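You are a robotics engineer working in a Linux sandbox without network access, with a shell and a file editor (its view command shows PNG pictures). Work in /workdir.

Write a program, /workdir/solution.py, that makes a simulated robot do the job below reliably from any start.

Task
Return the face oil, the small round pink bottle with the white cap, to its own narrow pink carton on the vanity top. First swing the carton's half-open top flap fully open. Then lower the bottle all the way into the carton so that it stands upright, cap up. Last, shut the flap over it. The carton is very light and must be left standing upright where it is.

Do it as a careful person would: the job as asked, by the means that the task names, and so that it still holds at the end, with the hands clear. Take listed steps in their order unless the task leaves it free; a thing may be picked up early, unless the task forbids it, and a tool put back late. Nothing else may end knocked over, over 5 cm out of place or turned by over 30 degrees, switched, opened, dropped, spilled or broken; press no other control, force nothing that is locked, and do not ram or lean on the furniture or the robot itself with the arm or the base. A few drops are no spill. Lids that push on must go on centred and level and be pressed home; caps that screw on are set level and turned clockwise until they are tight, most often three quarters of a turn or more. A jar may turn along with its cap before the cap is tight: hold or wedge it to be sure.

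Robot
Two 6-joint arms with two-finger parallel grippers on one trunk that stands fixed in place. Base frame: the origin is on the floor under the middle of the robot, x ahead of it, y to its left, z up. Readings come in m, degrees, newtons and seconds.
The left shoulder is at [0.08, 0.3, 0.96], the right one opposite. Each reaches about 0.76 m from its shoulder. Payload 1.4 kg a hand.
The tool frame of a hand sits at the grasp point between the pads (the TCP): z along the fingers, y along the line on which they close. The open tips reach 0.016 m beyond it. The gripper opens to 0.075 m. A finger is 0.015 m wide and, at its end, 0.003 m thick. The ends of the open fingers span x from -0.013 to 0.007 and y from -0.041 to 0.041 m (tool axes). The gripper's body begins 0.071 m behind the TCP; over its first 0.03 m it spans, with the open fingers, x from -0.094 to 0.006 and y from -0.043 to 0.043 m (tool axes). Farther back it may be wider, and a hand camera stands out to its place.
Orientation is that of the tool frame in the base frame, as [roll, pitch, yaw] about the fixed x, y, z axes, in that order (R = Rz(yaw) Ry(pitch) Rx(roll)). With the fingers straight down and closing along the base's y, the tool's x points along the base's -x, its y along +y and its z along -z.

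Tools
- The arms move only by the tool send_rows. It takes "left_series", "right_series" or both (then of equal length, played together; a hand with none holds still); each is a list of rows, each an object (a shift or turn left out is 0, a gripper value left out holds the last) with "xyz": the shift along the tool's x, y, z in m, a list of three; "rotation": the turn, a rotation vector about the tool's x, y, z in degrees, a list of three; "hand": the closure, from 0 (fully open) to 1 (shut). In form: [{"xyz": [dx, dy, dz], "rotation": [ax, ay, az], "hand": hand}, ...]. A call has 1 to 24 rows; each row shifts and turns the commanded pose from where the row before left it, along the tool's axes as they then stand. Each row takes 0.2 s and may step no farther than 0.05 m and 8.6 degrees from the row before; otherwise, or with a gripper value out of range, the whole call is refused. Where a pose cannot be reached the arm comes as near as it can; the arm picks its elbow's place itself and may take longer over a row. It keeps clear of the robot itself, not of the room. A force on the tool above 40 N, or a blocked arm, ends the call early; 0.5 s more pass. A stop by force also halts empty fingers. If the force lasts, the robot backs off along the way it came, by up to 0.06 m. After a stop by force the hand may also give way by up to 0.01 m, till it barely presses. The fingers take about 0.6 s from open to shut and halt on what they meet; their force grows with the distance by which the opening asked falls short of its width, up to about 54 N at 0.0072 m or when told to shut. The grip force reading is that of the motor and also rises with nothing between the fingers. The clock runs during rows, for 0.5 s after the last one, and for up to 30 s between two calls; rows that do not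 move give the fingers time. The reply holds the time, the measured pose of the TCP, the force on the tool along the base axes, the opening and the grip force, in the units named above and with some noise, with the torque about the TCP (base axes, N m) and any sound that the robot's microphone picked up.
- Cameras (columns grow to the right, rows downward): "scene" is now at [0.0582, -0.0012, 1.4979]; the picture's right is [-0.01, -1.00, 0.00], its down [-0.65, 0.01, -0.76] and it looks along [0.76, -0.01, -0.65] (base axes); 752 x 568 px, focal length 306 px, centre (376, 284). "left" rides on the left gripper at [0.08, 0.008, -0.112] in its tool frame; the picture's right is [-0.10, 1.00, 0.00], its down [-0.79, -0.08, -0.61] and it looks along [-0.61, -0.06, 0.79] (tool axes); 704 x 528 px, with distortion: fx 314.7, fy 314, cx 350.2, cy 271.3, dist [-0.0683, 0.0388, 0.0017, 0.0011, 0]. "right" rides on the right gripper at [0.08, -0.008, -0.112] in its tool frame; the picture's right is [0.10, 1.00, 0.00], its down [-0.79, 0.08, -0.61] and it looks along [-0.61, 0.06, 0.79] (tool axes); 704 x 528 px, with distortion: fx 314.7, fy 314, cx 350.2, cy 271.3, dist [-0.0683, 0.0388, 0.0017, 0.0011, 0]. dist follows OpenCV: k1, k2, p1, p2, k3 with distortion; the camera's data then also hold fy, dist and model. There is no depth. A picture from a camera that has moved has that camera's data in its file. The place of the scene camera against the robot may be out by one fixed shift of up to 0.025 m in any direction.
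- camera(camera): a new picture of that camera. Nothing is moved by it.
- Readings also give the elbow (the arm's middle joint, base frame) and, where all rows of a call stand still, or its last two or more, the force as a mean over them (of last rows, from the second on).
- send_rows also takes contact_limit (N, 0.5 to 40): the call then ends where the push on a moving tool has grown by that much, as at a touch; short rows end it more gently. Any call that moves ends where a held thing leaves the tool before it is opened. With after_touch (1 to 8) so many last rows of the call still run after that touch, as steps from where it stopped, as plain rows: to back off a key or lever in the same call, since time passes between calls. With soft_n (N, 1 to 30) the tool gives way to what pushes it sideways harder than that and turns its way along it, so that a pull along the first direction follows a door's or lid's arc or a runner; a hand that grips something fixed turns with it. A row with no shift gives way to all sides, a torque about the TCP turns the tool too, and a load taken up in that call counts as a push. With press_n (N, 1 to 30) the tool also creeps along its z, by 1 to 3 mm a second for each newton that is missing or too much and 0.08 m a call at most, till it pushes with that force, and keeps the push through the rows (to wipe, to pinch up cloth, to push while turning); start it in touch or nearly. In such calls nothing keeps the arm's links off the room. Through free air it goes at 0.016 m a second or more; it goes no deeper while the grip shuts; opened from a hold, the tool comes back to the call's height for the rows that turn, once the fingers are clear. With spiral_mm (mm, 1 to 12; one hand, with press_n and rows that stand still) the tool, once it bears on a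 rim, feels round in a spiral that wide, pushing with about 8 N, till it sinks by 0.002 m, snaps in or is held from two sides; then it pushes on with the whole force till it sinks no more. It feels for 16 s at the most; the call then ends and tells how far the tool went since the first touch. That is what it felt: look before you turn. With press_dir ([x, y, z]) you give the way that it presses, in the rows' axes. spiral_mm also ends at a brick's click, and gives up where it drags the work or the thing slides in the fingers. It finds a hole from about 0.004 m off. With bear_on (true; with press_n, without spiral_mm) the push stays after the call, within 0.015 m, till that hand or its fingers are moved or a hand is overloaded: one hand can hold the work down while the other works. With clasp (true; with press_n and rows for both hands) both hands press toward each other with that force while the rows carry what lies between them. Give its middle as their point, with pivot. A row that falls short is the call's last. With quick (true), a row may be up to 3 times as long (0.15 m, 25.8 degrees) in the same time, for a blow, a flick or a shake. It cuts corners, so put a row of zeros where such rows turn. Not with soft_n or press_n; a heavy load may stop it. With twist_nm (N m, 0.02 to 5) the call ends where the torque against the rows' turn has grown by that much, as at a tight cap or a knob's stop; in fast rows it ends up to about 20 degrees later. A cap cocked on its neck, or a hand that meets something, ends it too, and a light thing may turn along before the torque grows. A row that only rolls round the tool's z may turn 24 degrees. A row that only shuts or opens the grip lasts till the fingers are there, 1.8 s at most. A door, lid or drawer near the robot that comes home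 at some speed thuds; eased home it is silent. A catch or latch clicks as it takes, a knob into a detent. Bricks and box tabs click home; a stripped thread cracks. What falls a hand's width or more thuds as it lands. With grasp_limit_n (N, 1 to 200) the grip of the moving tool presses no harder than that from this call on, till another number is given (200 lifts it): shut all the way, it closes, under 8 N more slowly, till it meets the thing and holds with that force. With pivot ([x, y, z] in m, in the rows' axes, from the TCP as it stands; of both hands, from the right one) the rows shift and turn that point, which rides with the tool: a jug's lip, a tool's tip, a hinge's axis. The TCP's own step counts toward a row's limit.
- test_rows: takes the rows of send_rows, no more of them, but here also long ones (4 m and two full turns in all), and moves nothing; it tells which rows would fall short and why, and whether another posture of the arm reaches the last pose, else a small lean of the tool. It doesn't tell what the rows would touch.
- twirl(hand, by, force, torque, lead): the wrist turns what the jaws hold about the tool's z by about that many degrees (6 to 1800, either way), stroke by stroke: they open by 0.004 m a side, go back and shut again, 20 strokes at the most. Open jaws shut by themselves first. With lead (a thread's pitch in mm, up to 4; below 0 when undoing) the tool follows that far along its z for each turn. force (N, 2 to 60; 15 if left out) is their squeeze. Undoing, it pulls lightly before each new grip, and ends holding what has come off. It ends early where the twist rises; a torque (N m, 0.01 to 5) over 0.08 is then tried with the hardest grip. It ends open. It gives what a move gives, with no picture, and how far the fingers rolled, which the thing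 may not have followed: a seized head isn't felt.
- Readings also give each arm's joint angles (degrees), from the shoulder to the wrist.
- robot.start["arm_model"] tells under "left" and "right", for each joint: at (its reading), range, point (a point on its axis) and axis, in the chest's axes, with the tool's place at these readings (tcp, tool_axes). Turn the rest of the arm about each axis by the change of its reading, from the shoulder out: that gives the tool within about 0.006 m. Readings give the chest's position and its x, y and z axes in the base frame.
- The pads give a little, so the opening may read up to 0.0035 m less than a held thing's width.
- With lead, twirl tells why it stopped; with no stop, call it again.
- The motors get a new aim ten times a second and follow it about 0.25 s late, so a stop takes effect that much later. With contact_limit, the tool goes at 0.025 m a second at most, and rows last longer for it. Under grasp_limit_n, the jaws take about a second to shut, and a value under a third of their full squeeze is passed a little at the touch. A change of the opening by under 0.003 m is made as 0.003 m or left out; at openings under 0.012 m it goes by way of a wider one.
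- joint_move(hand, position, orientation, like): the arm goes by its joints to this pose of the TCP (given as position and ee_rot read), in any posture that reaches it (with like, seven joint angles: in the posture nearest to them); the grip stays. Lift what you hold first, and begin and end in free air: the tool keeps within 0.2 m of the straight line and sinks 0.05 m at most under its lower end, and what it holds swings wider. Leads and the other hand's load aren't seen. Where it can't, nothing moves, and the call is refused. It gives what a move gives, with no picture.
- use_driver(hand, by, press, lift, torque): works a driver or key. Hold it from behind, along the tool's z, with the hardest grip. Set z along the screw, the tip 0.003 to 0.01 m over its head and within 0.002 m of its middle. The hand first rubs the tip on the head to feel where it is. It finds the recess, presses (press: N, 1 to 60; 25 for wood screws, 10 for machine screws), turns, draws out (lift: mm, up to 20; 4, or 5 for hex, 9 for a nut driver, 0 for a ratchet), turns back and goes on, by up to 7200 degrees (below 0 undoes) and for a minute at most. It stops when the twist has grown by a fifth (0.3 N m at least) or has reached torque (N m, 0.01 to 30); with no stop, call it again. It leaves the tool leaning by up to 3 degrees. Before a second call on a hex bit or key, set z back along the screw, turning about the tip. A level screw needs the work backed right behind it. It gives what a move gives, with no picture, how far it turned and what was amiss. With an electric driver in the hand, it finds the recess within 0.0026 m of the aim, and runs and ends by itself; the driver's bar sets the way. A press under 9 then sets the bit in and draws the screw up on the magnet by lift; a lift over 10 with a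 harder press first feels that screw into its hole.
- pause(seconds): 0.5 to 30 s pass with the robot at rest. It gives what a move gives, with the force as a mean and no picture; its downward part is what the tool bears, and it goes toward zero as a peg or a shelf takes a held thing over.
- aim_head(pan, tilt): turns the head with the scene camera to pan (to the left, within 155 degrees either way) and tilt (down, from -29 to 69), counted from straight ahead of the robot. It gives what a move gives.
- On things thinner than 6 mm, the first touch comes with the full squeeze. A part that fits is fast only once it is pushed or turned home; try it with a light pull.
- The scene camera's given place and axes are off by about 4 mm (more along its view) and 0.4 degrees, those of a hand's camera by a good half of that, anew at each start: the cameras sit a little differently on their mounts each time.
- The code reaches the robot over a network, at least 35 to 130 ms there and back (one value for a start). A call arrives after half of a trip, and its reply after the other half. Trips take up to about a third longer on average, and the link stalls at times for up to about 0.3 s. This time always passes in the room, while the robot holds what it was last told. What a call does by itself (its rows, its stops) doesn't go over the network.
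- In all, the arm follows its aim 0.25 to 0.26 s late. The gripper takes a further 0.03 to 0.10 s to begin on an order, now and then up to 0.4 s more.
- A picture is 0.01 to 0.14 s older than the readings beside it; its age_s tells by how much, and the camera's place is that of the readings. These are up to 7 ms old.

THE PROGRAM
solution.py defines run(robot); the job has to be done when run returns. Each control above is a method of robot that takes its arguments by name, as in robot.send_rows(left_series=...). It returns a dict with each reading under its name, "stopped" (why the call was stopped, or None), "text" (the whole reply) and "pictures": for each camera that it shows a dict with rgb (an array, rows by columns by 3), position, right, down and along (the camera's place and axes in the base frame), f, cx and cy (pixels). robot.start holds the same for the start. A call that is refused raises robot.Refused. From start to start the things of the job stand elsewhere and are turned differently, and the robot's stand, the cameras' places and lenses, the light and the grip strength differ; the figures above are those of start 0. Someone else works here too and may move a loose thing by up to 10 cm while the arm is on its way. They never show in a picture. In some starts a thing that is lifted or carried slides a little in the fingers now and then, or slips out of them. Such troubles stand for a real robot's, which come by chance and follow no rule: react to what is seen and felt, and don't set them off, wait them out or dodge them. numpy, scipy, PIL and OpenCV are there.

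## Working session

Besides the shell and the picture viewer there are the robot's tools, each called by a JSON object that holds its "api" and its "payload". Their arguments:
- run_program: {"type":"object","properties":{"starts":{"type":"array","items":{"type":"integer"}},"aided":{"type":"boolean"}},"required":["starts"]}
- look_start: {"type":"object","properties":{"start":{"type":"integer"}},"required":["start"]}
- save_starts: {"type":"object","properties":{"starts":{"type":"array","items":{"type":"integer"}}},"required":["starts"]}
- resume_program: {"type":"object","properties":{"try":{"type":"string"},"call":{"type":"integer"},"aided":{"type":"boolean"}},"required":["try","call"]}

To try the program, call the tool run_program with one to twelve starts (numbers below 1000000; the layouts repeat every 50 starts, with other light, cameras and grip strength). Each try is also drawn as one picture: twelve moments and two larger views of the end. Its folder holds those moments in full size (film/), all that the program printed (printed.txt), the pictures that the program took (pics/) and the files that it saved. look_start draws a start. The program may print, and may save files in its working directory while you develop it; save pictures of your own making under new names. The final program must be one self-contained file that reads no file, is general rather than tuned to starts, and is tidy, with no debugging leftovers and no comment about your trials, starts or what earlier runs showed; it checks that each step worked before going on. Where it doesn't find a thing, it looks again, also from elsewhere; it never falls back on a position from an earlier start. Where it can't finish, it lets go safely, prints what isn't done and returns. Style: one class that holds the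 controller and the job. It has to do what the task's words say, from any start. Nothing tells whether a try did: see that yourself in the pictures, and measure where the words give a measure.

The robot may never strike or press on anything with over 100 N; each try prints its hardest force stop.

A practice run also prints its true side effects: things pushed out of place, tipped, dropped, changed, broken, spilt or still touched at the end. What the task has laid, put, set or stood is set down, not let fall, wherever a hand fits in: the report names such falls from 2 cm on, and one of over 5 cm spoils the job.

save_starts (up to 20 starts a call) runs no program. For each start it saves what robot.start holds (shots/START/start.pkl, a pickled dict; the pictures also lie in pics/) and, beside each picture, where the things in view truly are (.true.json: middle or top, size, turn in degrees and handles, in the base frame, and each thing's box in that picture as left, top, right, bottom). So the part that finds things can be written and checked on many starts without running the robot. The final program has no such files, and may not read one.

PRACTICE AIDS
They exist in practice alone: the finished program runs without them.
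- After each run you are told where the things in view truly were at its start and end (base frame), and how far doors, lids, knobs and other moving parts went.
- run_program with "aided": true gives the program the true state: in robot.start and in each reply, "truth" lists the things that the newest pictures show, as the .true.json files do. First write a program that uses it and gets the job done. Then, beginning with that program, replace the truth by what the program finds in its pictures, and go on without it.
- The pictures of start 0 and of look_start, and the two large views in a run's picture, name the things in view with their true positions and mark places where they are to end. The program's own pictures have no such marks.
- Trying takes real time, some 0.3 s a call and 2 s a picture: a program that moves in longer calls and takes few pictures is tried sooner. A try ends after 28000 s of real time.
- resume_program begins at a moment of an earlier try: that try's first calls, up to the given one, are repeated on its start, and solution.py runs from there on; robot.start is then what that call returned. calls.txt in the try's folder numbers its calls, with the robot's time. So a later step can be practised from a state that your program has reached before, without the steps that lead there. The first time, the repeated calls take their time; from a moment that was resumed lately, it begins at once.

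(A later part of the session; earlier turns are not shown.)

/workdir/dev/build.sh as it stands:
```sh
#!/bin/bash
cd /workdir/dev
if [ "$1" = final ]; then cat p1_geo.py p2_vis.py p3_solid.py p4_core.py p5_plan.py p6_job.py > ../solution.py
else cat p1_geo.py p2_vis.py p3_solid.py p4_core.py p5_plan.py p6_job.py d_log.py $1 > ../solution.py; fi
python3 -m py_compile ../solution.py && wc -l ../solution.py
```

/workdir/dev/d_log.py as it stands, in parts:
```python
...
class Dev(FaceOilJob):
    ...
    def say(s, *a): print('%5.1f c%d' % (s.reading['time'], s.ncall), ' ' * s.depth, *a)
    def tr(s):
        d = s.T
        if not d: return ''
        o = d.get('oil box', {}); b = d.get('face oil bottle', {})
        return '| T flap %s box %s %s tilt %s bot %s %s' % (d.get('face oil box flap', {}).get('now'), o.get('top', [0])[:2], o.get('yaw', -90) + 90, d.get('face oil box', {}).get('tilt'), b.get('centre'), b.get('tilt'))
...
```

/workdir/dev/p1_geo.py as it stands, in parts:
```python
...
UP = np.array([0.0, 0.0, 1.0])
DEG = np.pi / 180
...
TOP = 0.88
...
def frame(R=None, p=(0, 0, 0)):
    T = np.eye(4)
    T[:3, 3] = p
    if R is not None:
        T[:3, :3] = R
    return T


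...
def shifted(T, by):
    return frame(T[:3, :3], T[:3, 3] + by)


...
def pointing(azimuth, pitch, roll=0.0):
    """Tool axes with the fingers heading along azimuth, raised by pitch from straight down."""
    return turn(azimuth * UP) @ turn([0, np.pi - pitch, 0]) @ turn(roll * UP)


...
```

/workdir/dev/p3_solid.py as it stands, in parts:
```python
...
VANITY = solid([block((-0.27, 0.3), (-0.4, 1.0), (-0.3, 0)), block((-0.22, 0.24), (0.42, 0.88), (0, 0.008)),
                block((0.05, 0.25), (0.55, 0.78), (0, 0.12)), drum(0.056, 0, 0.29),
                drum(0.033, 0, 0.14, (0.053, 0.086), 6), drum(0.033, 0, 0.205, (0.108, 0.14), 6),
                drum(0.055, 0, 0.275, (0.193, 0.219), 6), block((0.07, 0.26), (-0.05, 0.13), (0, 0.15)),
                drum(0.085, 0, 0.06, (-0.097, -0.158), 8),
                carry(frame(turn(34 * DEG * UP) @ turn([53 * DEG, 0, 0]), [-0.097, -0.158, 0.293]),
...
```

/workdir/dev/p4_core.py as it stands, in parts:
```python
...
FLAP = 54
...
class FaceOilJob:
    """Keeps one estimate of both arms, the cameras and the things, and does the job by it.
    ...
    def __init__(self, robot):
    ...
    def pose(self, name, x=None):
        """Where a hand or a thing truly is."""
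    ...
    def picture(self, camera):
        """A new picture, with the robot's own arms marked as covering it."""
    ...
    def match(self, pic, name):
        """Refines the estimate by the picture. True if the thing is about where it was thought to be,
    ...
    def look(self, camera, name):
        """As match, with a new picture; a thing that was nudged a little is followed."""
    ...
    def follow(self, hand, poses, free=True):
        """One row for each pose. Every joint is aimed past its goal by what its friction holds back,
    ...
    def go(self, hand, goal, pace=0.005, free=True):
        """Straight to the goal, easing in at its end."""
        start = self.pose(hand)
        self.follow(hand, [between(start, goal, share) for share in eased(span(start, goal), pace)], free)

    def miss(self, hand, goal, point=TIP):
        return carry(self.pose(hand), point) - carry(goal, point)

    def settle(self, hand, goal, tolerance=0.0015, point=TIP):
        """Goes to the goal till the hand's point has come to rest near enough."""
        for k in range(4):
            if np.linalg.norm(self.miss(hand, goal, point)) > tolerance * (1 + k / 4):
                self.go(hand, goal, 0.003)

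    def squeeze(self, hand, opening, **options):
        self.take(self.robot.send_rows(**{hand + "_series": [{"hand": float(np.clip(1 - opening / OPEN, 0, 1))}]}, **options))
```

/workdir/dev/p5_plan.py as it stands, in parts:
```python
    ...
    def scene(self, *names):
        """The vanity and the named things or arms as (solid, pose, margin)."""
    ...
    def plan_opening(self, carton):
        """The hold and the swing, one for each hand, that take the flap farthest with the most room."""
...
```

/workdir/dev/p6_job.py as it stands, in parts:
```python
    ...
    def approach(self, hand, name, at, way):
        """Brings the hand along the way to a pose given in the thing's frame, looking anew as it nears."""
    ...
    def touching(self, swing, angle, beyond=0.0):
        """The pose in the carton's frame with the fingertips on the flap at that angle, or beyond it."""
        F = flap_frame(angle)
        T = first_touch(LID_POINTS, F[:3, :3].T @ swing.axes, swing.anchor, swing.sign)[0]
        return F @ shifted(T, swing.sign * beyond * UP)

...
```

{"api": "run_program", "payload": {"starts": [0,24], "aided": true}}

```text
start 0: the program ran to its end; ended at 219 s after 148 calls; force stops 0; side effects: oil box tipped; oil box was pushed out of place; face oil/cap is still touched; picture: runs/014_start0/film.png
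truly, at the start (base frame, m): face oil box flap middle [0.521, -0.036, 1.009], turned to 45.0 degrees (shut 0.0, open 160.0); face oil bottle middle [0.581, 0.128, 0.922], turned 168.0 degrees; oil box top [0.517, -0.036, 0.882], turned -85.0 degrees; mirror cord middle [0.441, -0.467, 0.887]; mirror light knob middle [0.509, -0.365, 0.918], turned to 0.0 degrees (shut 0.0, open 90.0); makeup mirror middle [0.538, -0.408, 1.03], turned -146.0 degrees; right vanity drawer middle [0.572, -0.383, 0.752], slid to 0.0 (shut 0.0, open 0.36); tissue box middle [0.466, -0.58, 0.936], turned -90.0 degrees; face oil cap middle [0.581, 0.128, 0.971], turned 168.0 degrees; face oil box middle [0.517, -0.036, 0.936], turned -85.0 degrees; mirror plug middle [0.592, -0.501, 0.888], turned -108.0 degrees; paper towel roll middle [0.635, -0.25, 1.021], turned 110.0 degrees; rose mist bottle middle [0.664, -0.392, 0.933], turned -125.0 degrees; cat toy pack middle [0.556, -0.588, 0.964], turned -98.0 degrees; rose mist cap middle [0.664, -0.392, 0.992], turned -125.0 degrees; makeup mirror head middle [0.538, -0.408, 1.173], turned to 37.0 degrees (shut -20.0, open 200.0)
truly, at the end (base frame, m): face oil box flap middle [0.435, 0.204, 0.899], turned to 159.9 degrees (shut 0.0, open 160.0); face oil bottle middle [0.252, 0.276, 1.023], turned 165.0 degrees; oil box top [0.454, 0.079, 0.899], turned 28.0 degrees; face oil cap middle [0.274, 0.273, 1.066], turned 165.0 degrees; face oil box middle [0.428, 0.126, 0.899], turned 28.0 degrees; mirror light knob middle [0.509, -0.365, 0.918], turned to 0.0 degrees (shut 0.0, open 90.0); makeup mirror head middle [0.538, -0.408, 1.173], turned to 37.0 degrees (shut -20.0, open 200.0); mirror cord middle [0.441, -0.467, 0.887];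 makeup mirror middle [0.538, -0.408, 1.03], turned -146.0 degrees; paper towel roll middle [0.635, -0.25, 1.021], turned 110.0 degrees; night light switch middle [0.384, -0.611, 1.178], slid to 0.0 (shut 0.0, open 0.01); tissue box middle [0.466, -0.58, 0.936], turned -90.0 degrees; night light middle [0.379, -0.632, 1.218], turned 180.0 degrees; rose mist cap middle [0.664, -0.392, 0.992], turned -125.0 degrees; pink lotion spray button middle [0.688, -0.164, 1.006], slid to -0.0 (shut 0.0, open 0.005); pink lotion cap middle [0.688, -0.164, 0.998], turned -96.0 degrees
truly, parts that move: face oil box flap turns from 0 (shut) to 160 (open) degrees: 45 at the start, 44.9 to 160 on the way, 159.9 at the end; mirror light knob turns from 0 (shut) to 90 (open) degrees: 0 at the start, 0 to 0 on the way, 0 at the end; right vanity drawer slides from 0 (shut) to 360 (open) mm: 0 at the start, 0 to 0 on the way, 0 at the end; makeup mirror head turns from -20 (shut) to 200 (open) degrees: 37 at the start, 37 to 37 on the way, 37 at the end; eye wash box flap turns from 0 (shut) to 160 (open) degrees: -0 at the start, -0 to -0 on the way, -0 at the end; pink lotion spray button slides from 0 (shut) to 5 (open) mm: -0 at the start, -0 to -0 on the way, -0 at the end; black body mist spray button slides from 0 (shut) to 5 (open) mm: -0 at the start, -0 to -0 on the way, -0 at the end; night light switch slides from 0 (shut) to 10 (open) mm: 0 at the start, 0 to 0 on the way, 0 at the end
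t seen in the fingers.
177.6 c120  >> recover
181.8 c121   go left [ 0.5119 -0.0366  1.0418] miss [-0.9  2.  -3.1] F [-0.4, 0.3, -2.9]
181.8 c121   route left 2 [0.28 0.27 1.08] (-10 30 0) doubt 0.0017
189.9 c123   route right 1 [ 0.28 -0.27  1.08] (10 30 0) doubt 0.0005
194.7 c126   search#63 carton False |  bot [0.2567 0.2757 1.0249] 27.2 | T flap 159.9 box [0.454, 0.079] 118.0 tilt 90 bot [0.255, 0.275, 1.024] 26
196.9 c128   search#64 carton False |  bot [0.2567 0.2759 1.0246] 27.2 | T flap 159.9 box [0.454, 0.079] 118.0 tilt 90 bot [0.255, 0.275, 1.024] 26
199.3 c130   search#65 carton False |  bot [0.2568 0.276  1.0246] 27.2 | T flap 159.9 box [0.454, 0.079] 118.0 tilt 90 bot [0.255, 0.276, 1.023] 26
201.5 c132   search#66 carton False |  bot [0.2566 0.276  1.0245] 27.3 | T flap 159.9 box [0.454, 0.079] 118.0 tilt 90 bot [0.255, 0.276, 1.023] 26
While lowering the bottle into the carton: the carton can't be seen.
201.5 c132  >> recover
203.6 c134   search#67 carton False |  bot [0.2565 0.2761 1.0244] 27.3 | T flap 159.9 box [0.454, 0.079] 118.0 tilt 90 bot [0.255, 0.276, 1.023] 26
205.7 c136   search#68 carton False |  bot [0.2547 0.2763 1.0243] 27.6 | T flap 159.9 box [0.454, 0.079] 118.0 tilt 90 bot [0.253, 0.276, 1.023] 27
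208.1 c138   search#69 carton False |  bot [0.2547 0.2767 1.0242] 27.6 | T flap 159.9 box [0.454, 0.079] 118.0 tilt 90 bot [0.253, 0.276, 1.023] 27
210.3 c140   search#70 carton False |  bot [0.2544 0.276  1.0241] 27.7 | T flap 159.9 box [0.454, 0.079] 118.0 tilt 90 bot [0.252, 0.275, 1.023] 27
While lowering the bottle into the carton: the carton can't be seen.
210.3 c140  >> recover
212.4 c142   search#71 carton False |  bot [0.2543 0.2764 1.0242] 27.7 | T flap 159.9 box [0.454, 0.079] 118.0 tilt 90 bot [0.252, 0.276, 1.023] 27
214.6 c144   search#72 carton False |  bot [0.2543 0.2764 1.0242] 27.7 | T flap 159.9 box [0.454, 0.079] 118.0 tilt 90 bot [0.252, 0.276, 1.023] 27
217.0 c146   search#73 carton False |  bot [0.2542 0.276  1.0241] 27.7 | T flap 159.9 box [0.454, 0.079] 118.0 tilt 90 bot [0.252, 0.276, 1.023] 27
219.1 c148   search#74 carton False |  bot [0.2542 0.2764 1.0241] 27.7 | T flap 159.9 box [0.454, 0.079] 118.0 tilt 90 bot [0.252, 0.276, 1.023] 27
While lowering the bottle into the carton: the carton can't be seen.
Not done: lowering the bottle into the carton, shutting the flap.
219.1 c148  END  bot [0.2542 0.2764 1.0241] 27.7 | T flap 159.9 box [0.454, 0.079] 118.0 tilt 90 bot [0.252, 0.276, 1.023] 27 cpu 31

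start 24: the program ran to its end; ended at 339 s after 221 calls; force stops 0; side effects: oil box tipped; oil box was pushed out of place; face oil/cap is still touched; picture: runs/014_start24/film.png
truly, at the start (base frame, m): face oil box flap middle [0.606, 0.102, 1.009], turned to 45.0 degrees (shut 0.0, open 160.0); face oil bottle middle [0.621, 0.164, 0.922], turned -88.0 degrees; oil box top [0.604, 0.105, 0.882], turned -155.0 degrees; mirror cord middle [0.441, -0.417, 0.887]; mirror light knob middle [0.509, -0.315, 0.918], turned to 0.0 degrees (shut 0.0, open 90.0); makeup mirror middle [0.538, -0.358, 1.03], turned -146.0 degrees; tissue box middle [0.466, -0.53, 0.936], turned -90.0 degrees; right vanity drawer middle [0.572, -0.333, 0.752], slid to 0.0 (shut 0.0, open 0.36); mirror plug middle [0.592, -0.451, 0.888], turned -108.0 degrees; cat toy pack middle [0.556, -0.538, 0.964], turned -98.0 degrees; face oil cap middle [0.621, 0.164, 0.971], turned -88.0 degrees; face oil box middle [0.604, 0.105, 0.936], turned -155.0 degrees; catnip tube middle [0.6, -0.503, 0.938], turned -120.0 degrees; rose mist bottle middle [0.664, -0.342, 0.933], turned -125.0 degrees; paper towel roll middle [0.635, -0.2, 1.021], turned 110.0 degrees; makeup mirror head middle [0.538, -0.358, 1.173], turned to 37.0 degrees (shut -20.0, open 200.0)
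truly, at the end (base frame, m): face oil box flap middle [0.422, 0.231, 0.947], turned to 158.8 degrees (shut 0.0, open 160.0); face oil bottle middle [0.258, 0.276, 1.025], turned -41.0 degrees; oil box top [0.523, 0.168, 0.902], turned -122.0 degrees; face oil cap middle [0.284, 0.271, 1.067], turned -41.0 degrees; face oil box middle [0.477, 0.197, 0.902], turned -122.0 degrees; mirror light knob middle [0.509, -0.315, 0.918], turned to 0.0 degrees (shut 0.0, open 90.0); makeup mirror head middle [0.538, -0.358, 1.173], turned to 37.0 degrees (shut -20.0, open 200.0); mirror cord middle [0.441, -0.417, 0.887]; makeup mirror middle [0.538, -0.358, 1.03], turned -146.0 degrees; tissue box middle [0.466, -0.53, 0.936], turned -90.0 degrees; paper towel roll middle [0.635, -0.2, 1.021], turned 110.0 degrees; rose mist cap middle [0.664, -0.342, 0.992], turned -125.0 degrees; catnip cap middle [0.6, -0.503, 0.994], turned -120.0 degrees; mirror plug middle [0.592, -0.451, 0.888], turned -108.0 degrees; cat toy pack middle [0.556, -0.538, 0.964], turned -98.0 degrees; catnip tube middle [0.6, -0.503, 0.938], turned -120.0 degrees
truly, parts that move: face oil box flap turns from 0 (shut) to 160 (open) degrees: 45 at the start, 44.9 to 160 on the way, 158.8 at the end; mirror light knob turns from 0 (shut) to 90 (open) degrees: 0 at the start, 0 to 0 on the way, 0 at the end; right vanity drawer slides from 0 (shut) to 360 (open) mm: 0 at the start, 0 to 0 on the way, 0 at the end; makeup mirror head turns from -20 (shut) to 200 (open) degrees: 37 at the start, 37 to 37 on the way, 37 at the end; eye wash box flap turns from 0 (shut) to 160 (open) degrees: -0 at the start, -0 to -0 on the way, -0 at the end; black body mist spray button slides from 0 (shut) to 5 (open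) mm: -0 at the start, -0 to -0 on the way, -0 at the end; pink lotion spray button slides from 0 (shut) to 5 (open) mm: -0 at the start, -0 to -0 on the way, -0 at the end; cold tap lever turns from 0 (shut) to 75 (open) degrees: 0 at the start, 0 to 0 on the way, 0 at the end
rton True car 0.88/109 fla 0.83/25 su 0.4 | flap 161.0 box [0.5971 0.1029] -48.8 bot [0.5974 0.102  0.9411] 0.1 | T flap 160.0 box [0.6, 0.098] -51.0 tilt 0 bot [0.601, 0.098, 0.941] 0
308.8 c201    look#97 left bottle None bot 0.89/11 car 0.70/202 fla 0.65/40 su 1.6 | flap 161.0 box [0.5971 0.1029] -48.8 bot [0.5974 0.102  0.9411] 0.1 | T flap 160.0 box [0.6, 0.098] -51.0 tilt 0 bot [0.6, 0.098, 0.941] 0
308.8 c202    look#98 right bottle None car 0.89/109 fla 0.80/25 su 0.2 | flap 161.0 box [0.5971 0.1029] -48.8 bot [0.5974 0.102  0.9411] 0.1 | T flap 160.0 box [0.6, 0.098] -51.0 tilt 0 bot [0.6, 0.098, 0.941] 0
While lowering the bottle into the carton: the bottle isn't seen in the fingers.
308.8 c202  >> recover
312.9 c203   go left [0.589  0.1016 1.0442] miss [ 0.3  0.8 -1.5] F [-0.4, 0.2, -4.0]
312.9 c203   route left 1 [0.28 0.27 1.08] (-10 30 0) doubt 0.0017
318.2 c204   route right 1 [ 0.28 -0.27  1.08] (10 30 0) doubt 0.0005
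323.9 c207   search#99 carton False |  bot [0.254  0.2768 1.0261] 32.1 | T flap 158.8 box [0.523, 0.168] -32.0 tilt 90 bot [0.259, 0.276, 1.026] 32
326.0 c209   search#100 carton False |  bot [0.2539 0.2768 1.026 ] 32.1 | T flap 158.8 box [0.523, 0.168] -32.0 tilt 90 bot [0.259, 0.276, 1.026] 32
328.4 c211   search#101 carton False |  bot [0.2538 0.2768 1.0259] 32.2 | T flap 158.8 box [0.523, 0.168] -32.0 tilt 90 bot [0.259, 0.276, 1.026] 32
330.5 c213   search#102 carton False |  bot [0.2537 0.2769 1.0259] 32.2 | T flap 158.8 box [0.523, 0.168] -32.0 tilt 90 bot [0.258, 0.276, 1.025] 32
While lowering the bottle into the carton: the carton can't be seen.
330.5 c213  >> recover
332.4 c215   search#103 carton False |  bot [0.2534 0.2769 1.0259] 32.2 | T flap 158.8 box [0.523, 0.168] -32.0 tilt 90 bot [0.258, 0.276, 1.025] 32
334.5 c217   search#104 carton False |  bot [0.2533 0.2769 1.0259] 32.2 | T flap 158.8 box [0.523, 0.168] -32.0 tilt 90 bot [0.258, 0.276, 1.025] 32
336.8 c219   search#105 carton False |  bot [0.2533 0.2769 1.0258] 32.2 | T flap 158.8 box [0.523, 0.168] -32.0 tilt 90 bot [0.258, 0.276, 1.025] 32
338.9 c221   search#106 carton False |  bot [0.2532 0.2769 1.0257] 32.2 | T flap 158.8 box [0.523, 0.168] -32.0 tilt 90 bot [0.258, 0.276, 1.025] 32
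While lowering the bottle into the carton: the carton can't be seen.
Not done: lowering the bottle into the carton, shutting the flap.
338.9 c221  END  bot [0.2532 0.2769 1.0257] 32.2 | T flap 158.8 box [0.523, 0.168] -32.0 tilt 90 bot [0.258, 0.276, 1.025] 32 cpu 40
```

```bash
cd /workdir/dev; cat > v.py <<'EOF'
import sys,re
# v.py run [from_call to_call] : compact log with errors est-truth
f=open(f'/workdir/runs/{sys.argv[1]}/printed.txt').read().split('\n'); a,b=(int(sys.argv[2]),int(sys.argv[3])) if len(sys.argv)>3 else (0,1e9)
skip=sys.argv[4].split(',') if len(sys.argv)>4 else []
c=0
for l in f:
    m=re.match(r'\s*([\d.]+) c(\d+) +(.*)',l)
    if m: c=int(m[2]); l='c%d '%c+m[3]
    if not a<=c<=b or any(k in l for k in skip): continue
    p=l.split('|')
    if len(p)==3:
        nums=lambda s:[float(x) for x in re.findall(r'-?\d+\.?\d*(?:e-?\d+)?',s)]
        e,t=p[1],p[2]; o=''
        try:
            if 'box' in e:
                E=nums(e.split('bot')[0]); T=nums(t.split('bot')[0]); o+='fl %.0f/%.0f box%+.0f%+.0f %+.0f° @%.0f,%.0f,%.0f t%.0f'%(E[0],T[0],(E[1]-T[1])*1e3,(E[2]-T[2])*1e3,(E[3]-T[3]+180)%360-180,T[1]*1e3,T[2]*1e3,T[3],T[4])
            if 'bot' in e:
                E=nums(e.split('bot')[1]); T=nums(t.split('bot')[1]); o+=' bot%+.0f%+.0f%+.0f z%.0f t%.0f/%.0f'%(*[(E[i]-T[i])*1e3 for i in range(3)],T[2]*1e3-922,E[3],T[3])
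            l=p[0]+o
        except Exception: pass
    l=l.replace('carton True','c').replace('bottle True','b').replace('look#','#').replace('left','L').replace('right','R').replace(' 0.',' .').replace('car ','c').replace('fla ','f').replace('bot .','b.')
    print(re.sub(r' +',' ',l)[:200])
EOF
python3 v.py 014_start24 0 201
```

```text
c0 >> get_ready
c1 go L [0.3064 .2982 1.05 ] miss [43.7 -0.1 -1.7] F [1.9, .7, 1.2]
c2 go L [0.28 .27 1.08] miss [-0.3 1.2 2.2] F [2.0, 1.4, 2.8]
c4 go R [ .3065 -0.3019 1.05 ] miss [43.3 -0.3 -2.9] F [-3.3, -0.5, -2.7]
c5 go R [ .28 -0.27 1.08] miss [0.2 .1 1.8] F [0.6, -0.5, 1.8]
c8 search#1 c fl 44/45 box+28-2 -0° @604,105,-65 t0
c8 search#1 b fl 44/45 box+28-2 -0° @604,105,-65 t0 bot+28-1+0 z0 t0/0
c9 #2 L c b.91/39 c.87/74 f.90/18 su 2.2 fl 45/45 box+14-1 -0° @604,105,-65 t0 bot+13-0+0 z0 t0/0
c9 route L 1 [0.456 .153 1.062] (-19 50 0) doubt .0074
c11 #3 L c b.90/52 c.86/129 f.83/28 su 1.6 fl 45/45 box+7-4 -1° @604,105,-65 t0 bot+7-4+0 z0 t0/0
c12 #4 R c b.86/22 c.87/61 su 1.9 fl 45/45 box+5-2 -0° @604,105,-65 t0 bot+6-2+0 z0 t0/0
c12 route R 2 [ .491 -0.018 1.062] (48 50 0) doubt .0057
c15 #5 R c b.86/25 c.90/119 f.84/29 su 1.5 fl 45/45 box+3-1 -0° @604,105,-65 t0 bot+4-1+0 z0 t0/0
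c15 route L 1 [0.516 .129 1.032] (-20 50 0) doubt .0016
c17 #6 L c b.87/71 c.77/174 f.79/31 su .9 fl 45/45 box+2+0 -0° @604,105,-65 t0 bot+3+0+0 z0 t0/0
c17 route R 1 [0.513 .011 1.047] (49 50 0) doubt .0014
c19 #7 R c b.92/26 c.84/141 f.82/34 su .6 fl 45/45 box+2+0 -0° @604,105,-65 t0 bot+3+0+0 z0 t0/0
c19 >> open_flap
c19 PLAN open 160 c2.1 press L(-2 86 -0) push(102 84 -40)
c19 route R 1 [ .28 -0.27 1.08] (10 30 0) doubt .0010
c20 >> hold_carton
c21 squeeze L 0 .0 42.4
c21 route L 2 [0.582 .165 1.023] (-68 86 -0) doubt .0010
c24 #8 L c b.80/99 c.75/183 f.91/63 su 3.2 fl 45/45 box-3+4 +0° @604,105,-65 t0 bot-3+4+0 z0 t0/0
c25 go L [0.5842 .1509 1.0118] miss [0.3 .2 1. ] F [-2.1, .5, 1.4]
c26 #9 L c b.69/137 c.85/150 f.95/43 su 1.2 fl 45/45 box-3+4 +0° @604,105,-65 t0 bot-3+4+0 z0 t0/0
c27 go L [0.5879 .1414 1.0058] miss [1.3 .7 1.3] F [-1.5, .4, .9]
c28 #10 L c b.71/159 c.88/159 f.91/32 su 1.3 fl 45/45 box-3+4 +0° @604,105,-65 t0 bot-4+4+0 z0 t0/0
c29 go L [0.5897 .1366 1.0028] miss [ .3 -0. 3.3] F [-1.0, 1.4, .7]
c30 #11 L c b.73/170 c.91/167 f.88/25 su 1.1 fl 45/45 box-3+4 +0° @604,105,-65 t0 bot-4+4+0 z0 t0/0
c31 go L [0.5896 .1364 1.0028] miss [ .1 -0.5 .8] F [-1.4, .6, 1.1]
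c32 go L [0.5896 .1364 .9968] miss [ 1.3 -0.9 2.1] F [0.6, .5, 2.9]
c33 go L [0.5896 .1364 .9958] miss [-0.2 .4 3.8] F [0.1, -0.3, -0.7]
c34 go L [0.5896 .1364 .9948] miss [1.3 .6 4.6] F [1.5, 1.7, 2.4]
c34 >> push_flap
c35 squeeze R 0 .0 40.9
c35 route R 1 [0.543 .076 1.005] (37 84 -40) doubt .0150
c38 #12 R c c.91/159 f.78/53 su 1.5 fl 46/45 box-3+3 -0° @604,105,-65 t0 bot-4+3+0 z0 t0/0
c39 go R [0.5606 .0884 1.0053] miss [-1.5 -1.3 -2.3] F [-4.9, -3.5, .2]
c40 #13 R c c.82/215 f.76/45 su 1.4 fl 46/45 box-3+2 -0° @604,105,-65 t0 bot-4+3+0 z0 t0/0
c41 go R [0.57 .0953 1.0053] miss [-0.2 -1.1 -2.7] F [-4.6, -5.2, -0.8]
c42 #14 R c c.80/229 f.75/47 su 1.6 fl 46/45 box-3+2 -0° @604,105,-65 t0 bot-4+3+0 z0 t0/0
c43 go R [0.5749 .0987 1.0053] miss [-1.5 -0.1 -3.1] F [-4.3, -2.8, .8]
c44 #15 R c c.80/237 f.81/42 su 1.5 fl 46/45 box-3+2 -0° @604,105,-65 t0 bot-4+3+0 z0 t0/0
c45 go R [0.5749 .0989 1.0053] miss [ .8 -0.1 1.5] F [-3.9, -4.8, .2]
c47 #16 L c b.81/173 c.75/149 f.64/12 su 4.7 fl 81/58 box-5+9 -7° @603,102,-60 t1 bot-4+3+0 z0 t0/0
c48 #17 R c c.59/247 su 3.3 fl 79/58 box-5+10 -7° @602,102,-60 t1 bot-4+3+0 z0 t0/0
c50 #18 L c b.82/174 c.59/173 su 6.3 fl 120/94 box-8+17 -18° @601,98,-50 t1 bot-4+3+0 z0 t0/0
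c51 #19 R carton False c.49/256 su 5.9 fl 120/94 box-8+17 -18° @601,98,-50 t1 bot-4+3+0 z0 t0/0
c53 #20 L c b.82/173 c.59/177 su 2.0 fl 160/106 box-8+19 -19° @601,98,-49 t1 bot-4+3+0 z0 t0/0
c54 #21 R carton False c.48/277 su 5.9 fl 160/106 box-8+19 -19° @601,98,-49 t1 bot-4+3+0 z0 t0/0
c55 go R [0.5861 .0701 1.0091] miss [ .2 -0.7 2.4] F [-2.5, -3.3, -0.3]
c55 >> leave_flap
c56 go R [0.585 .0735 1.0174] miss [ .5 -0.5 -1.7] F [1.1, .3, -1.2]
c57 go R [0.5662 .0901 1.0464] miss [-0.3 -0.7 -3.3] F [-0.9, -1.6, -3.9]
c57 >> release_carton
c58 go L [0.5905 .1357 1.0057] miss [-0.1 -0.4 -4.8] F [0.6, -0.1, -2.6]
c59 go L [0.5933 .1487 1.0385] miss [-0.5 .3 -3. ] F [-0.7, -0.6, -2.1]
c59 route R 1 [ .28 -0.27 1.08] (10 30 0) doubt .0050
c61 route L 1 [0.501 .14 1.047] (-19 50 0) doubt .0048
c63 read_flap#22 L True c.84/159 f.87/17 su 1.4 fl 118/114 box-5+7 +0° @601,98,-49 t0 bot-5+7+0 z0 t0/0
c63 PLAN open 160 c0.4 press L(-7 74 -0) push(86 84 -0)
c63 >> hold_carton
c64 squeeze L 0 .0 42.1
c64 route L 1 [0.568 .149 1.038] (-56 74 -0) doubt .0006
c66 #23 L c b.85/67 c.81/154 f.85/48 su 1.4 fl 118/114 box-5+7 +0° @601,98,-49 t0 bot-5+7+0 z0 t0/0
c67 go L [0.5751 .1383 1.0196] miss [ .3 -0.9 3.5] F [-0.3, .6, 1.8]
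c68 #24 L c b.73/100 c.80/174 f.86/35 su 1.5 fl 117/114 box-5+7 +0° @601,98,-49 t0 bot-5+7+0 z0 t0/0
c69 go L [0.5791 .1326 1.0097] miss [1.3 .7 1.5] F [3.2, .4, 2.8]
c70 #25 L c b.81/120 c.86/192 f.79/26 su 1.2 fl 117/114 box-5+7 +0° @601,98,-49 t0 bot-5+7+0 z0 t0/0
c71 go L [0.581 .1297 1.0048] miss [0.6 .2 1.1] F [0.6, 1.3, 2.1]
c72 #26 L c b.79/129 c.87/196 f.81/22 su 1.1 fl 117/114 box-5+7 +0° @601,98,-49 t0 bot-5+7+0 z0 t0/0
c73 go L [0.5809 .1297 1.0048] miss [ .2 .6 -3. ] F [2.3, 1.3, 1.2]
c74 go L [0.5809 .1297 1.0048] miss [-0.3 -0. -1.9] F [-2.9, .6, -2.3]
c75 go L [0.5809 .1297 .9988] miss [ .7 -0.1 2.3] F [0.2, .9, 2.3]
c76 go L [0.5809 .1297 .9978] miss [ .4 -0.5 3.7] F [3.7, .0, .6]
c77 go L [0.5809 .1297 .9968] miss [ 1. -0.1 4.5] F [1.1, 1.7, 1.2]
c77 >> push_flap
c78 squeeze R 0 .0 40.3
c78 route R 2 [0.563 .045 1.037] (37 84 -0) doubt .0147
c81 #27 R c b.85/29 c.91/123 f.58/52 su 1.8 fl 117/115 box-5+8 +1° @601,98,-49 t0 bot-5+7+0 z0 t0/0
c82 go R [0.5792 .0589 1.029 ] miss [ .4 .7 -0.7] F [-6.7, -3.9, -0.9]
c83 #28 R c b.81/32 c.85/206 f.55/52 su 1.0 fl 117/115 box-5+8 +1° @601,98,-49 t0 bot-5+7+0 z0 t0/0
c84 go R [0.5884 .0658 1.0249] miss [-1.6 -0.5 .3] F [-4.1, -2.2, .1]
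c85 #29 R c b.79/24 c.84/222 f.53/49 su 1.3 fl 117/115 box-5+8 +2° @601,98,-49 t0 bot-5+7+0 z0 t0/0
c86 go R [0.593 .0692 1.0228] miss [0.9 .2 .7] F [-4.7, -2.5, .1]
c87 #30 R c c.85/125 f.48/48 su 2.0 fl 117/115 box-5+8 +2° @601,98,-49 t0 bot-5+7+0 z0 t0/0
c88 go R [0.5931 .0693 1.0228] miss [0.3 .9 2.9] F [2.9, 1.8, -1.3]
c89 go R [0.5931 .0693 1.0228] miss [-0.1 -0.5 -1.2] F [-0.2, -1.1, -1.0]
c91 #31 L c b.81/137 c.86/198 f.76/15 su 2.3 fl 136/133 box-4+7 +0° @601,98,-49 t1 bot-5+7+0 z0 t0/0
c92 #32 R c c.94/240 f.78/44 su 1.3 fl 135/134 box-5+7 +0° @601,98,-49 t1 bot-5+7+0 z0 t0/0
c94 #33 L c b.80/136 c.93/194 f.83/10 su 1.9 fl 161/160 box-4+7 +0° @601,98,-49 t0 bot-5+7+0 z0 t0/0
c95 #34 R c c.93/237 f.82/54 su .9 fl 161/160 box-5+7 +0° @601,98,-49 t0 bot-5+7+0 z0 t0/0
c96 go R [0.6063 .0523 1.0043] miss [1.1 .5 5.8] F [2.3, 1.9, 2.5]
c96 >> leave_flap
c97 go R [0.604 .0549 1.0137] miss [ 1. .3 -3.7] F [1.4, -0.2, -2.4]
c98 go R [0.5847 .0712 1.0406] miss [-0.6 -0.1 -4.1] F [4.2, 2.5, -1.9]
c98 >> release_carton
c99 go L [0.5818 .1295 1.0069] miss [-0.2 -0.1 -3.5] F [0.3, .1, -2.6]
c100 go L [0.5816 .1293 1.0435] miss [ .2 -0.2 -0.4] F [-0.9, .1, -3.0]
c100 route R 1 [ .28 -0.27 1.08] (10 30 0) doubt .0046
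c102 route L 1 [0.505 .13 1.047] (-20 50 0) doubt .0045
c104 read_flap#35 L True c.76/165 f.11/26 su .3 fl 162/160 box-3+7 +0° @600,98,-49 t0 bot-5+7+0 z0 t0/0
c104 >> pack_bottle
c104 >> pick_bottle
c104 PLAN pick c2.9 L (-61 64 -0) {'cost': np.float64(2.7326), 'azimuth': np.float64(0.07), 'lowest': np.float64(0.016)}
c105 squeeze L .05 .0504 .0
c105 route L 1 [0.504 .189 1.04 ] (-13 50 0) doubt .0006
c107 #36 L b b.91/63 c.80/151 f.85/35 su 1.5 fl 162/160 box-4+7 +0° @600,98,-49 t0 bot-5+7+0 z0 t0/0
c107 route L 1 [0.599 .201 1.015] (-61 64 -0) doubt .0007
c109 #37 L b b.86/102 c.90/193 f.77/30 su 2.3 fl 161/160 box-3+6 +0° @600,98,-49 t0 bot-4+6+0 z0 t0/0
c110 go L [0.6067 .1884 .9986] miss [-0. -0.5 .4] F [1.2, .5, 1.9]
c111 #38 L b b.81/102 c.84/166 f.81/23 su .7 fl 161/160 box-3+6 +0° @600,98,-49 t0 bot-4+6+0 z0 t0/0
c112 go L [0.6105 .1815 .9894] miss [0.8 .2 1.5] F [1.8, 1.4, 2.4]
c113 #39 L b b.68/113 c.85/172 f.80/23 su 1.2 fl 161/160 box-3+6 +0° @600,98,-49 t0 bot-4+6+0 z0 t0/0
c114 go L [0.6126 .178 .9849] miss [-0. .5 2.3] F [1.0, .1, 2.1]
c115 #40 L b b.68/125 c.84/181 f.76/22 su .6 fl 161/160 box-3+6 +0° @600,98,-49 t0 bot-4+6+0 z0 t0/0
c116 go L [0.6125 .178 .9849] miss [-1.2 -0.2 .7] F [-7.1, .9, -0.9]
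c117 squeeze L .0338 .0334 .0
c118 squeeze L 0 .0228 16.3
c119 go L [0.6126 .1782 1.0206] miss [-1.6 .3 -4.8] F [-8.1, -0.3, -2.9]
c120 #41 L b b.76/111 c.85/162 f.79/22 su 1.0 fl 161/160 box-3+6 +0° @600,98,-49 t0 bot-3+6-0 z30 t1/1
c120 >> lower_bottle
c120 route L 3 [0.558 .097 1.115] (10 64 0) doubt .0005
c123 route R 1 [ .504 -0.048 1.106] (61 50 0) doubt .0018
c125 #42 R c b.85/32 c.90/123 f.89/24 su 1.0 fl 161/160 box-3+6 +0° @600,98,-49 t0 bot-3+6+1 z128 t1/1
c126 #43 R c b.82/32 c.90/124 f.89/24 su .3 fl 161/160 box-3+6 +0° @600,98,-49 t0 bot-3+6+1 z128 t1/1
c127 #44 L b b.78/110 f.87/44 su 1.0 fl 161/160 box-3+6 +0° @600,98,-49 t0 bot-4+5+0 z128 t1/1
c128 #45 R b b.85/32 c.90/123 f.90/24 su .5 fl 161/160 box-3+6 +0° @600,98,-49 t0 bot-4+5+0 z128 t1/1
c129 go L [0.5887 .102 1.1112] miss [-1. -0. -3.7] F [-6.4, 3.1, -5.1]
c130 #46 R c b.78/33 c.90/119 f.78/24 su 1.0 fl 161/160 box-3+6 +0° @600,98,-49 t0 bot-3+6+0 z122 t0/0
c131 #47 L b b.77/112 f.88/55 su .5 fl 161/160 box-3+6 +0° @600,98,-49 t0 bot-4+5+0 z122 t0/0
c132 #48 R b b.80/33 c.91/119 f.79/24 su .5 fl 161/160 box-3+6 +0° @600,98,-49 t0 bot-4+5+0 z122 t0/0
c133 go L [0.5892 .1021 1.1042] miss [-0.1 .4 -3.4] F [5.5, -4.3, 2.4]
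c134 #49 R c b.76/33 c.92/117 f.80/24 su .4 fl 161/160 box-3+6 +0° @600,98,-49 t0 bot-3+5+1 z115 t1/1
c135 #50 L b b.76/113 f.87/60 su 1.5 fl 161/160 box-3+6 +0° @600,98,-49 t0 bot-3+5-0 z115 t1/1
c136 #51 R b b.82/34 c.92/116 f.76/24 su .3 fl 161/160 box-3+6 +0° @600,98,-49 t0 bot-3+5-0 z115 t1/1
c137 go L [0.5893 .1021 1.0892] miss [ .2 1.3 -1.1] F [6.2, -4.0, 2.6]
c138 #52 R c b.78/36 c.92/115 f.78/24 su 1.2 fl 161/160 box-3+6 +0° @600,98,-49 t0 bot-3+5+0 z102 t1/1
c139 #53 L b b.77/113 c.49/78 f.81/57 su 1.3 fl 161/160 box-3+6 +0° @600,98,-49 t0 bot-4+5+0 z102 t1/1
c140 #54 R b b.77/36 c.92/115 f.77/24 su .8 fl 161/160 box-3+6 +0° @600,98,-49 t0 bot-3+5+0 z102 t1/1
c141 go L [0.5893 .1021 1.0622] miss [-0.9 -0.8 -0.7] F [4.4, -2.1, 1.6]
c142 #55 R c b.85/27 c.91/116 f.84/24 su .9 fl 161/160 box-3+6 +0° @600,98,-49 t0 bot-3+5-0 z76 t0/1
c143 #56 L b b.71/79 c.78/143 f.72/51 su 1.2 fl 161/160 box-3+5 +0° @600,98,-49 t0 bot-3+5-0 z76 t0/1
c144 #57 R b b.85/27 c.90/116 f.75/24 su .5 fl 161/160 box-3+5 +0° @600,98,-49 t0 bot-3+5-0 z76 t0/1
c145 go L [0.589 .1022 1.0352] miss [-0.1 1.5 2.3] F [3.8, -2.1, 2.9]
c146 #58 R c b.72/15 c.90/116 f.81/24 su 1.8 fl 161/160 box-3+6 +0° @600,98,-49 t0 bot-2+5+1 z52 t0/0
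c147 #59 L b b.66/47 c.92/179 f.80/48 su 1.6 fl 161/160 box-3+6 +0° @600,98,-49 t0 bot-2+6+0 z52 t0/0
c148 #60 R b b.79/14 c.90/115 f.81/24 su .5 fl 161/160 box-3+6 +0° @600,98,-49 t0 bot-2+6+0 z52 t0/0
c149 go L [0.5887 .1022 1.0137] miss [-0.4 -1.7 -2.8] F [-1.7, 1.1, 1.0]
c150 #61 R c b.90/1 c.93/113 f.83/24 su .3 fl 161/160 box-3+6 +0° @600,98,-49 t0 bot-2+7+0 z26 t0/1
c151 #62 L b b.94/13 c.95/199 f.87/56 su 1.5 fl 161/160 box-3+6 +0° @600,98,-49 t0 bot-3+6+0 z26 t0/1
c152 #63 R bottle None b.96/1 c.92/113 f.79/24 su .1 fl 161/160 box-3+6 +0° @600,98,-49 t0 bot-3+6+0 z26 t0/1
c153 #64 R c b.96/1 c.93/113 f.80/24 su .2 fl 161/160 box-3+6 +0° @600,98,-49 t0 bot-3+6+0 z26 t0/1
c154 #65 L b b.95/13 c.96/199 f.86/56 su .7 fl 161/160 box-3+6 +0° @600,98,-49 t0 bot-3+6+0 z26 t0/1
c155 #66 R bottle None bot 1.00/1 c.92/113 f.71/24 su .2 fl 161/160 box-3+6 +0° @600,98,-49 t0 bot-3+6+0 z26 t0/1
c156 go L [0.5887 .1022 1.0046] miss [-0.6 2.1 .5] F [4.5, -3.1, -0.2]
c157 #67 R c c.92/113 f.81/24 su .4 fl 161/160 box-3+7 +0° @600,97,-49 t0 bot-2+5+1 z19 t0/1
c158 #68 L bottle None b.90/9 c.95/202 f.83/53 su 2.3 fl 161/160 box-3+7 +0° @600,97,-49 t0 bot-2+5+1 z19 t0/1
c159 #69 R bottle None b.00/1 c.94/113 f.83/24 su .1 fl 161/160 box-3+7 +0° @600,97,-49 t0 bot-2+5+1 z19 t0/1
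While lowering the bottle into the carton: the bottle isn't seen in the fingers.
c159 >> recover
c160 go L [0.5882 .1042 1.0452] miss [-0.1 .5 -1.9] F [-0.5, .1, -3.8]
c160 route L 2 [0.28 .27 1.08] (-10 30 0) doubt .0016
c162 route R 1 [ .28 -0.27 1.08] (10 30 0) doubt .0006
c165 >> pack_bottle
c165 >> lower_bottle
c165 route L 1 [0.559 .101 1.115] (4 63 -0) doubt .0012
c166 route R 1 [ .504 -0.049 1.106] (61 50 0) doubt .0015
c168 #71 R c b.85/28 c.78/124 f.85/24 su 1.4 fl 161/160 box-3+5 +2° @600,98,-51 t0 bot-2+6+0 z130 t0/1
c169 #72 R c b.87/28 c.79/124 f.80/24 su .5 fl 161/160 box-3+5 +2° @600,98,-51 t0 bot-2+6+0 z130 t0/1
c170 #73 L b b.78/113 f.83/42 su .7 fl 161/160 box-3+5 +2° @600,98,-51 t0 bot-3+6-0 z130 t1/1
c171 #74 R b b.87/28 c.79/125 f.78/24 su .4 fl 161/160 box-3+5 +2° @600,98,-51 t0 bot-3+6-0 z130 t1/1
c172 go L [0.5894 .1023 1.1112] miss [-0.8 -2.2 -1.2] F [-11.0, 6.0, -7.8]
c173 #75 R c b.85/33 c.80/121 f.82/24 su .7 fl 161/160 box-3+5 +2° @600,98,-51 t0 bot-4+5-0 z125 t0/1
c174 #76 L b b.75/113 f.90/51 su 1.8 fl 161/160 box-3+5 +2° @600,98,-51 t0 bot-3+6+0 z125 t0/1
c175 #77 R b b.84/32 c.81/121 f.82/24 su .5 fl 161/160 box-3+5 +2° @600,98,-51 t0 bot-3+6+0 z125 t0/1
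c176 go L [0.5894 .1023 1.1043] miss [ .3 -1. -3.4] F [5.5, -4.6, 2.2]
c177 #78 R c b.79/34 c.80/117 f.79/24 su 1.1 fl 161/160 box-3+5 +2° @600,98,-51 t0 bot-3+5+2 z114 t1/1
c178 #79 L b b.76/113 f.82/54 su 1.2 fl 161/160 box-3+5 +2° @600,98,-51 t0 bot-3+6+1 z114 t1/1
c179 #80 R b b.80/34 c.81/115 f.80/24 su .6 fl 161/160 box-3+5 +2° @600,98,-51 t0 bot-3+5+1 z114 t1/1
c180 go L [0.5894 .1023 1.0892] miss [-0.8 -0.4 -1.2] F [1.8, -1.3, -0.1]
c181 #81 R c b.80/36 c.84/115 f.77/24 su 1.2 fl 161/160 box-3+5 +2° @600,98,-51 t0 bot-3+5+0 z102 t0/1
c182 #82 L b b.74/112 c.67/77 su 1.5 fl 161/160 box-3+5 +2° @600,98,-51 t0 bot-3+5-0 z102 t0/1
c183 #83 R b b.85/36 c.83/115 f.74/24 su .9 fl 161/160 box-3+5 +2° @600,98,-51 t0 bot-3+5-0 z102 t0/1
c184 go L [0.5893 .1023 1.0623] miss [-0.5 .2 1.7] F [4.4, -3.9, 1.3]
c185 #84 R c b.77/30 c.83/115 f.80/24 su 1.3 fl 161/160 box-3+5 +2° @600,98,-51 t0 bot-3+5-0 z79 t0/0
c186 #85 L b b.66/84 c.65/136 su 1.0 fl 161/160 box-3+5 +2° @600,98,-51 t0 bot-3+5-1 z79 t0/0
c187 #86 R b b.76/29 c.85/115 f.77/24 su .7 fl 161/160 box-3+5 +2° @600,98,-51 t0 bot-3+5-1 z79 t0/0
c188 go L [0.5889 .1023 1.0353] miss [ .6 -1.1 -0.2] F [1.0, -1.1, 1.6]
c189 #87 R c b.68/15 c.82/116 f.85/24 su .7 fl 161/160 box-3+5 +2° @600,98,-51 t0 bot-3+5+0 z50 t0/0
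c190 #88 L b b.75/46 c.69/182 f.63/44 su 1.7 fl 161/160 box-3+5 +2° @600,98,-51 t0 bot-3+5+0 z50 t0/0
c191 #89 R b b.76/17 c.84/114 f.83/25 su .4 fl 161/160 box-3+5 +2° @600,98,-51 t0 bot-3+5+0 z50 t0/0
c192 go L [0.5887 .1026 1.0138] miss [-0.4 .3 -0. ] F [2.1, -0.5, 2.0]
c193 #90 R c b.85/4 c.83/114 f.84/25 su .7 fl 161/160 box-3+5 +2° @600,98,-51 t0 bot-2+6+1 z28 t0/1
c194 #91 L b b.89/18 c.71/213 f.79/53 su 2.1 fl 161/160 box-3+5 +2° @600,98,-51 t0 bot-3+5+0 z28 t0/1
c195 #92 R bottle None b.87/2 c.84/113 f.86/25 su .2 fl 161/160 box-3+5 +2° @600,98,-51 t0 bot-3+5+0 z28 t0/1
c196 #93 R c b.80/2 c.84/113 f.81/25 su .2 fl 161/160 box-3+5 +2° @600,98,-51 t0 bot-3+5+0 z28 t0/1
c197 #94 L b b.89/18 c.72/213 f.79/53 su .8 fl 161/160 box-3+5 +2° @600,98,-51 t0 bot-3+5+0 z28 t0/1
c198 #95 R bottle None b.85/2 c.85/113 f.84/25 su .2 fl 161/160 box-3+5 +2° @600,98,-51 t0 bot-3+5+0 z28 t0/1
c199 go L [0.5888 .1024 1.0048] miss [ .3 -0.9 -0.6] F [-1.5, .5, .7]
c200 #96 R c c.88/109 f.83/25 su .4 fl 161/160 box-3+5 +2° @600,98,-51 t0 bot-4+4+0 z19 t0/0
c201 #97 L bottle None b.89/11 c.70/202 f.65/40 su 1.6 fl 161/160 box-3+5 +2° @600,98,-51 t0 bot-3+4+0 z19 t0/0
```

```bash
cd /workdir; ls runs/014_start24/pics | sed -n '12,24p' | tr '\n' ' '; cat > dev/mk.py <<'EOF'
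import sys,cv2,glob,numpy as np
# mk.py run cols scale numbers...   (number = picture count in the log)
run,cols,sc=sys.argv[1],int(sys.argv[2]),float(sys.argv[3]); t=[]
fs=[f for f in sorted(glob.glob(f'/workdir/runs/{run}/pics/*.png')) if not f.split('/')[-1].startswith('000')]
for n in sys.argv[4:]:
    f=fs[int(n)-1]; im=cv2.imread(f)
    if 'scene' not in f: im=im[::-1,::-1]
    im=cv2.resize(np.ascontiguousarray(im),(int(704*sc),int(528*sc)),interpolation=cv2.INTER_AREA); cv2.putText(im,'#'+n+' '+f.split('/')[-1],(4,14),0,.45,(0,255,255),1); t.append(im)
while len(t)%cols: t.append(np.zeros_like(t[0]))
cv2.imwrite('/workdir/m.png',np.vstack([np.hstack(t[i:i+cols]) for i in range(0,len(t),cols)]))
EOF
python3 dev/mk.py 014_start24 3 0.7 15 16 17 18 19 21
```

```text
013_left.png 014_right.json 014_right.png 018_right.json 018_right.png 021_left.json 021_left.png 023_right.json 023_right.png 030_left.json 030_left.png 033_left.json 033_left.png 
```

View /workdir/m.png

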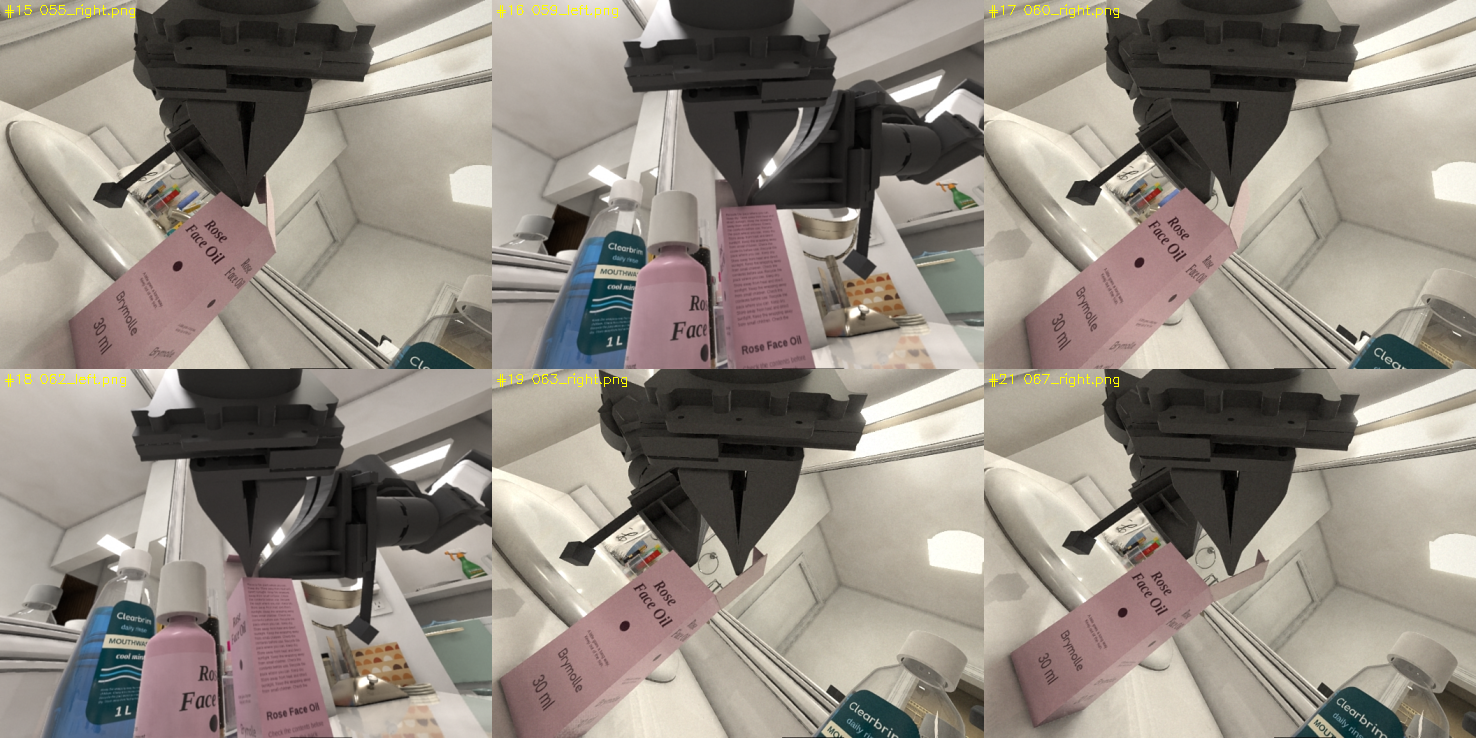

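```bash
cd /workdir; sed -n '28,48p' runs/014_start24/calls.txt | cut -c1-110; cat > dev/x1.py <<'EOF'
def restore(robot, run, n):
    start = robot.start
    L = pickle.load(open(f'/workdir/runs/{run}/log.pkl', 'rb')); e = [k for k in L if k['n'] == n][0]
    s = Dev.__new__(Dev); FaceOilJob.__init__, init = (lambda s, r: setattr(s, 'robot', r)), FaceOilJob.__init__
    Dev.__init__(s, robot); FaceOilJob.__init__ = init
    s.x, s.spread, s.base, s.carrier, s.reading = e['x'].copy(), e['spread'].astype(float), dict(e['base']), e['carrier'], start
    s.arms = {h: SimpleNamespace(**a) for h, a in e['arms'].items()}; s.roll = None; s.T = dict(e['truth'])
    d = e['truth']['paper towel roll']['centre']
    s.scene = lambda *names, s=s: [(VANITY, frame(None, [d[0], d[1], TOP]), .004)] + scene_rest(s, names)
    return s
def scene_rest(s, names):
    s.roll = SimpleNamespace(pic=SimpleNamespace(camera='scene', pose=frame(pointing(0, 1), [0, 0, 1.5]), centre=np.zeros(2), f=np.ones(2), dist=np.zeros(5)), pixel=np.zeros(2))
    return FaceOilJob.scene(s, *names)[1:]
EOF
cat > dev/x2.py <<'EOF'
SINK, STEP = 0.012, 4
def run(robot):
    s = restore(robot, '014_start24', 11); s.look('left', 'carton')
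    plan = s.plan_opening(s.pose('carton')); hold, swing = plan.hold, plan.swing; h = swing.hand
    s.settle('left', s.pose('carton') @ shifted(hold.at, .004 * UP))
    s.go('left', s.pose('carton') @ shifted(hold.at, -SINK * UP), .002, free=False); s.look('left', 'carton')
    s.squeeze(h, 0); s.approach(h, 'carton', s.touching(swing, s.x[FLAP], -.004), plan.way); C = s.pose('carton')
    print(swing.anchor)
    for a in range(45, 160, 16):
        P = [C @ s.touching(swing, b * DEG) for b in range(a, a + 17, STEP)]
        s.follow(h, P); s.picture('right'); s.picture('left'); s.say(a + 16, (s.miss(h, P[-1]) * 1e3).round(1), s.reading['left_position'], s.tr()[:70])
EOF
cat dev/x1.py dev/x2.py > dev/x.py; dev/build.sh x.py
```

```text
28 55.8 s camera
29 57.9 s send_rows
30 58.0 s camera
31 59.9 s send_rows
32 61.9 s send_rows
33 63.7 s send_rows
34 65.5 s send_rows
35 67.0 s send_rows
36 72.5 s send_rows
37 73.3 s send_rows
38 73.3 s camera
39 76.1 s send_rows
40 76.2 s camera
41 78.6 s send_rows
42 78.6 s camera
43 80.8 s send_rows
44 80.8 s camera
45 82.8 s send_rows
46 85.9 s send_rows
47 86.0 s camera
48 86.2 s camera
1526 ../solution.py
```

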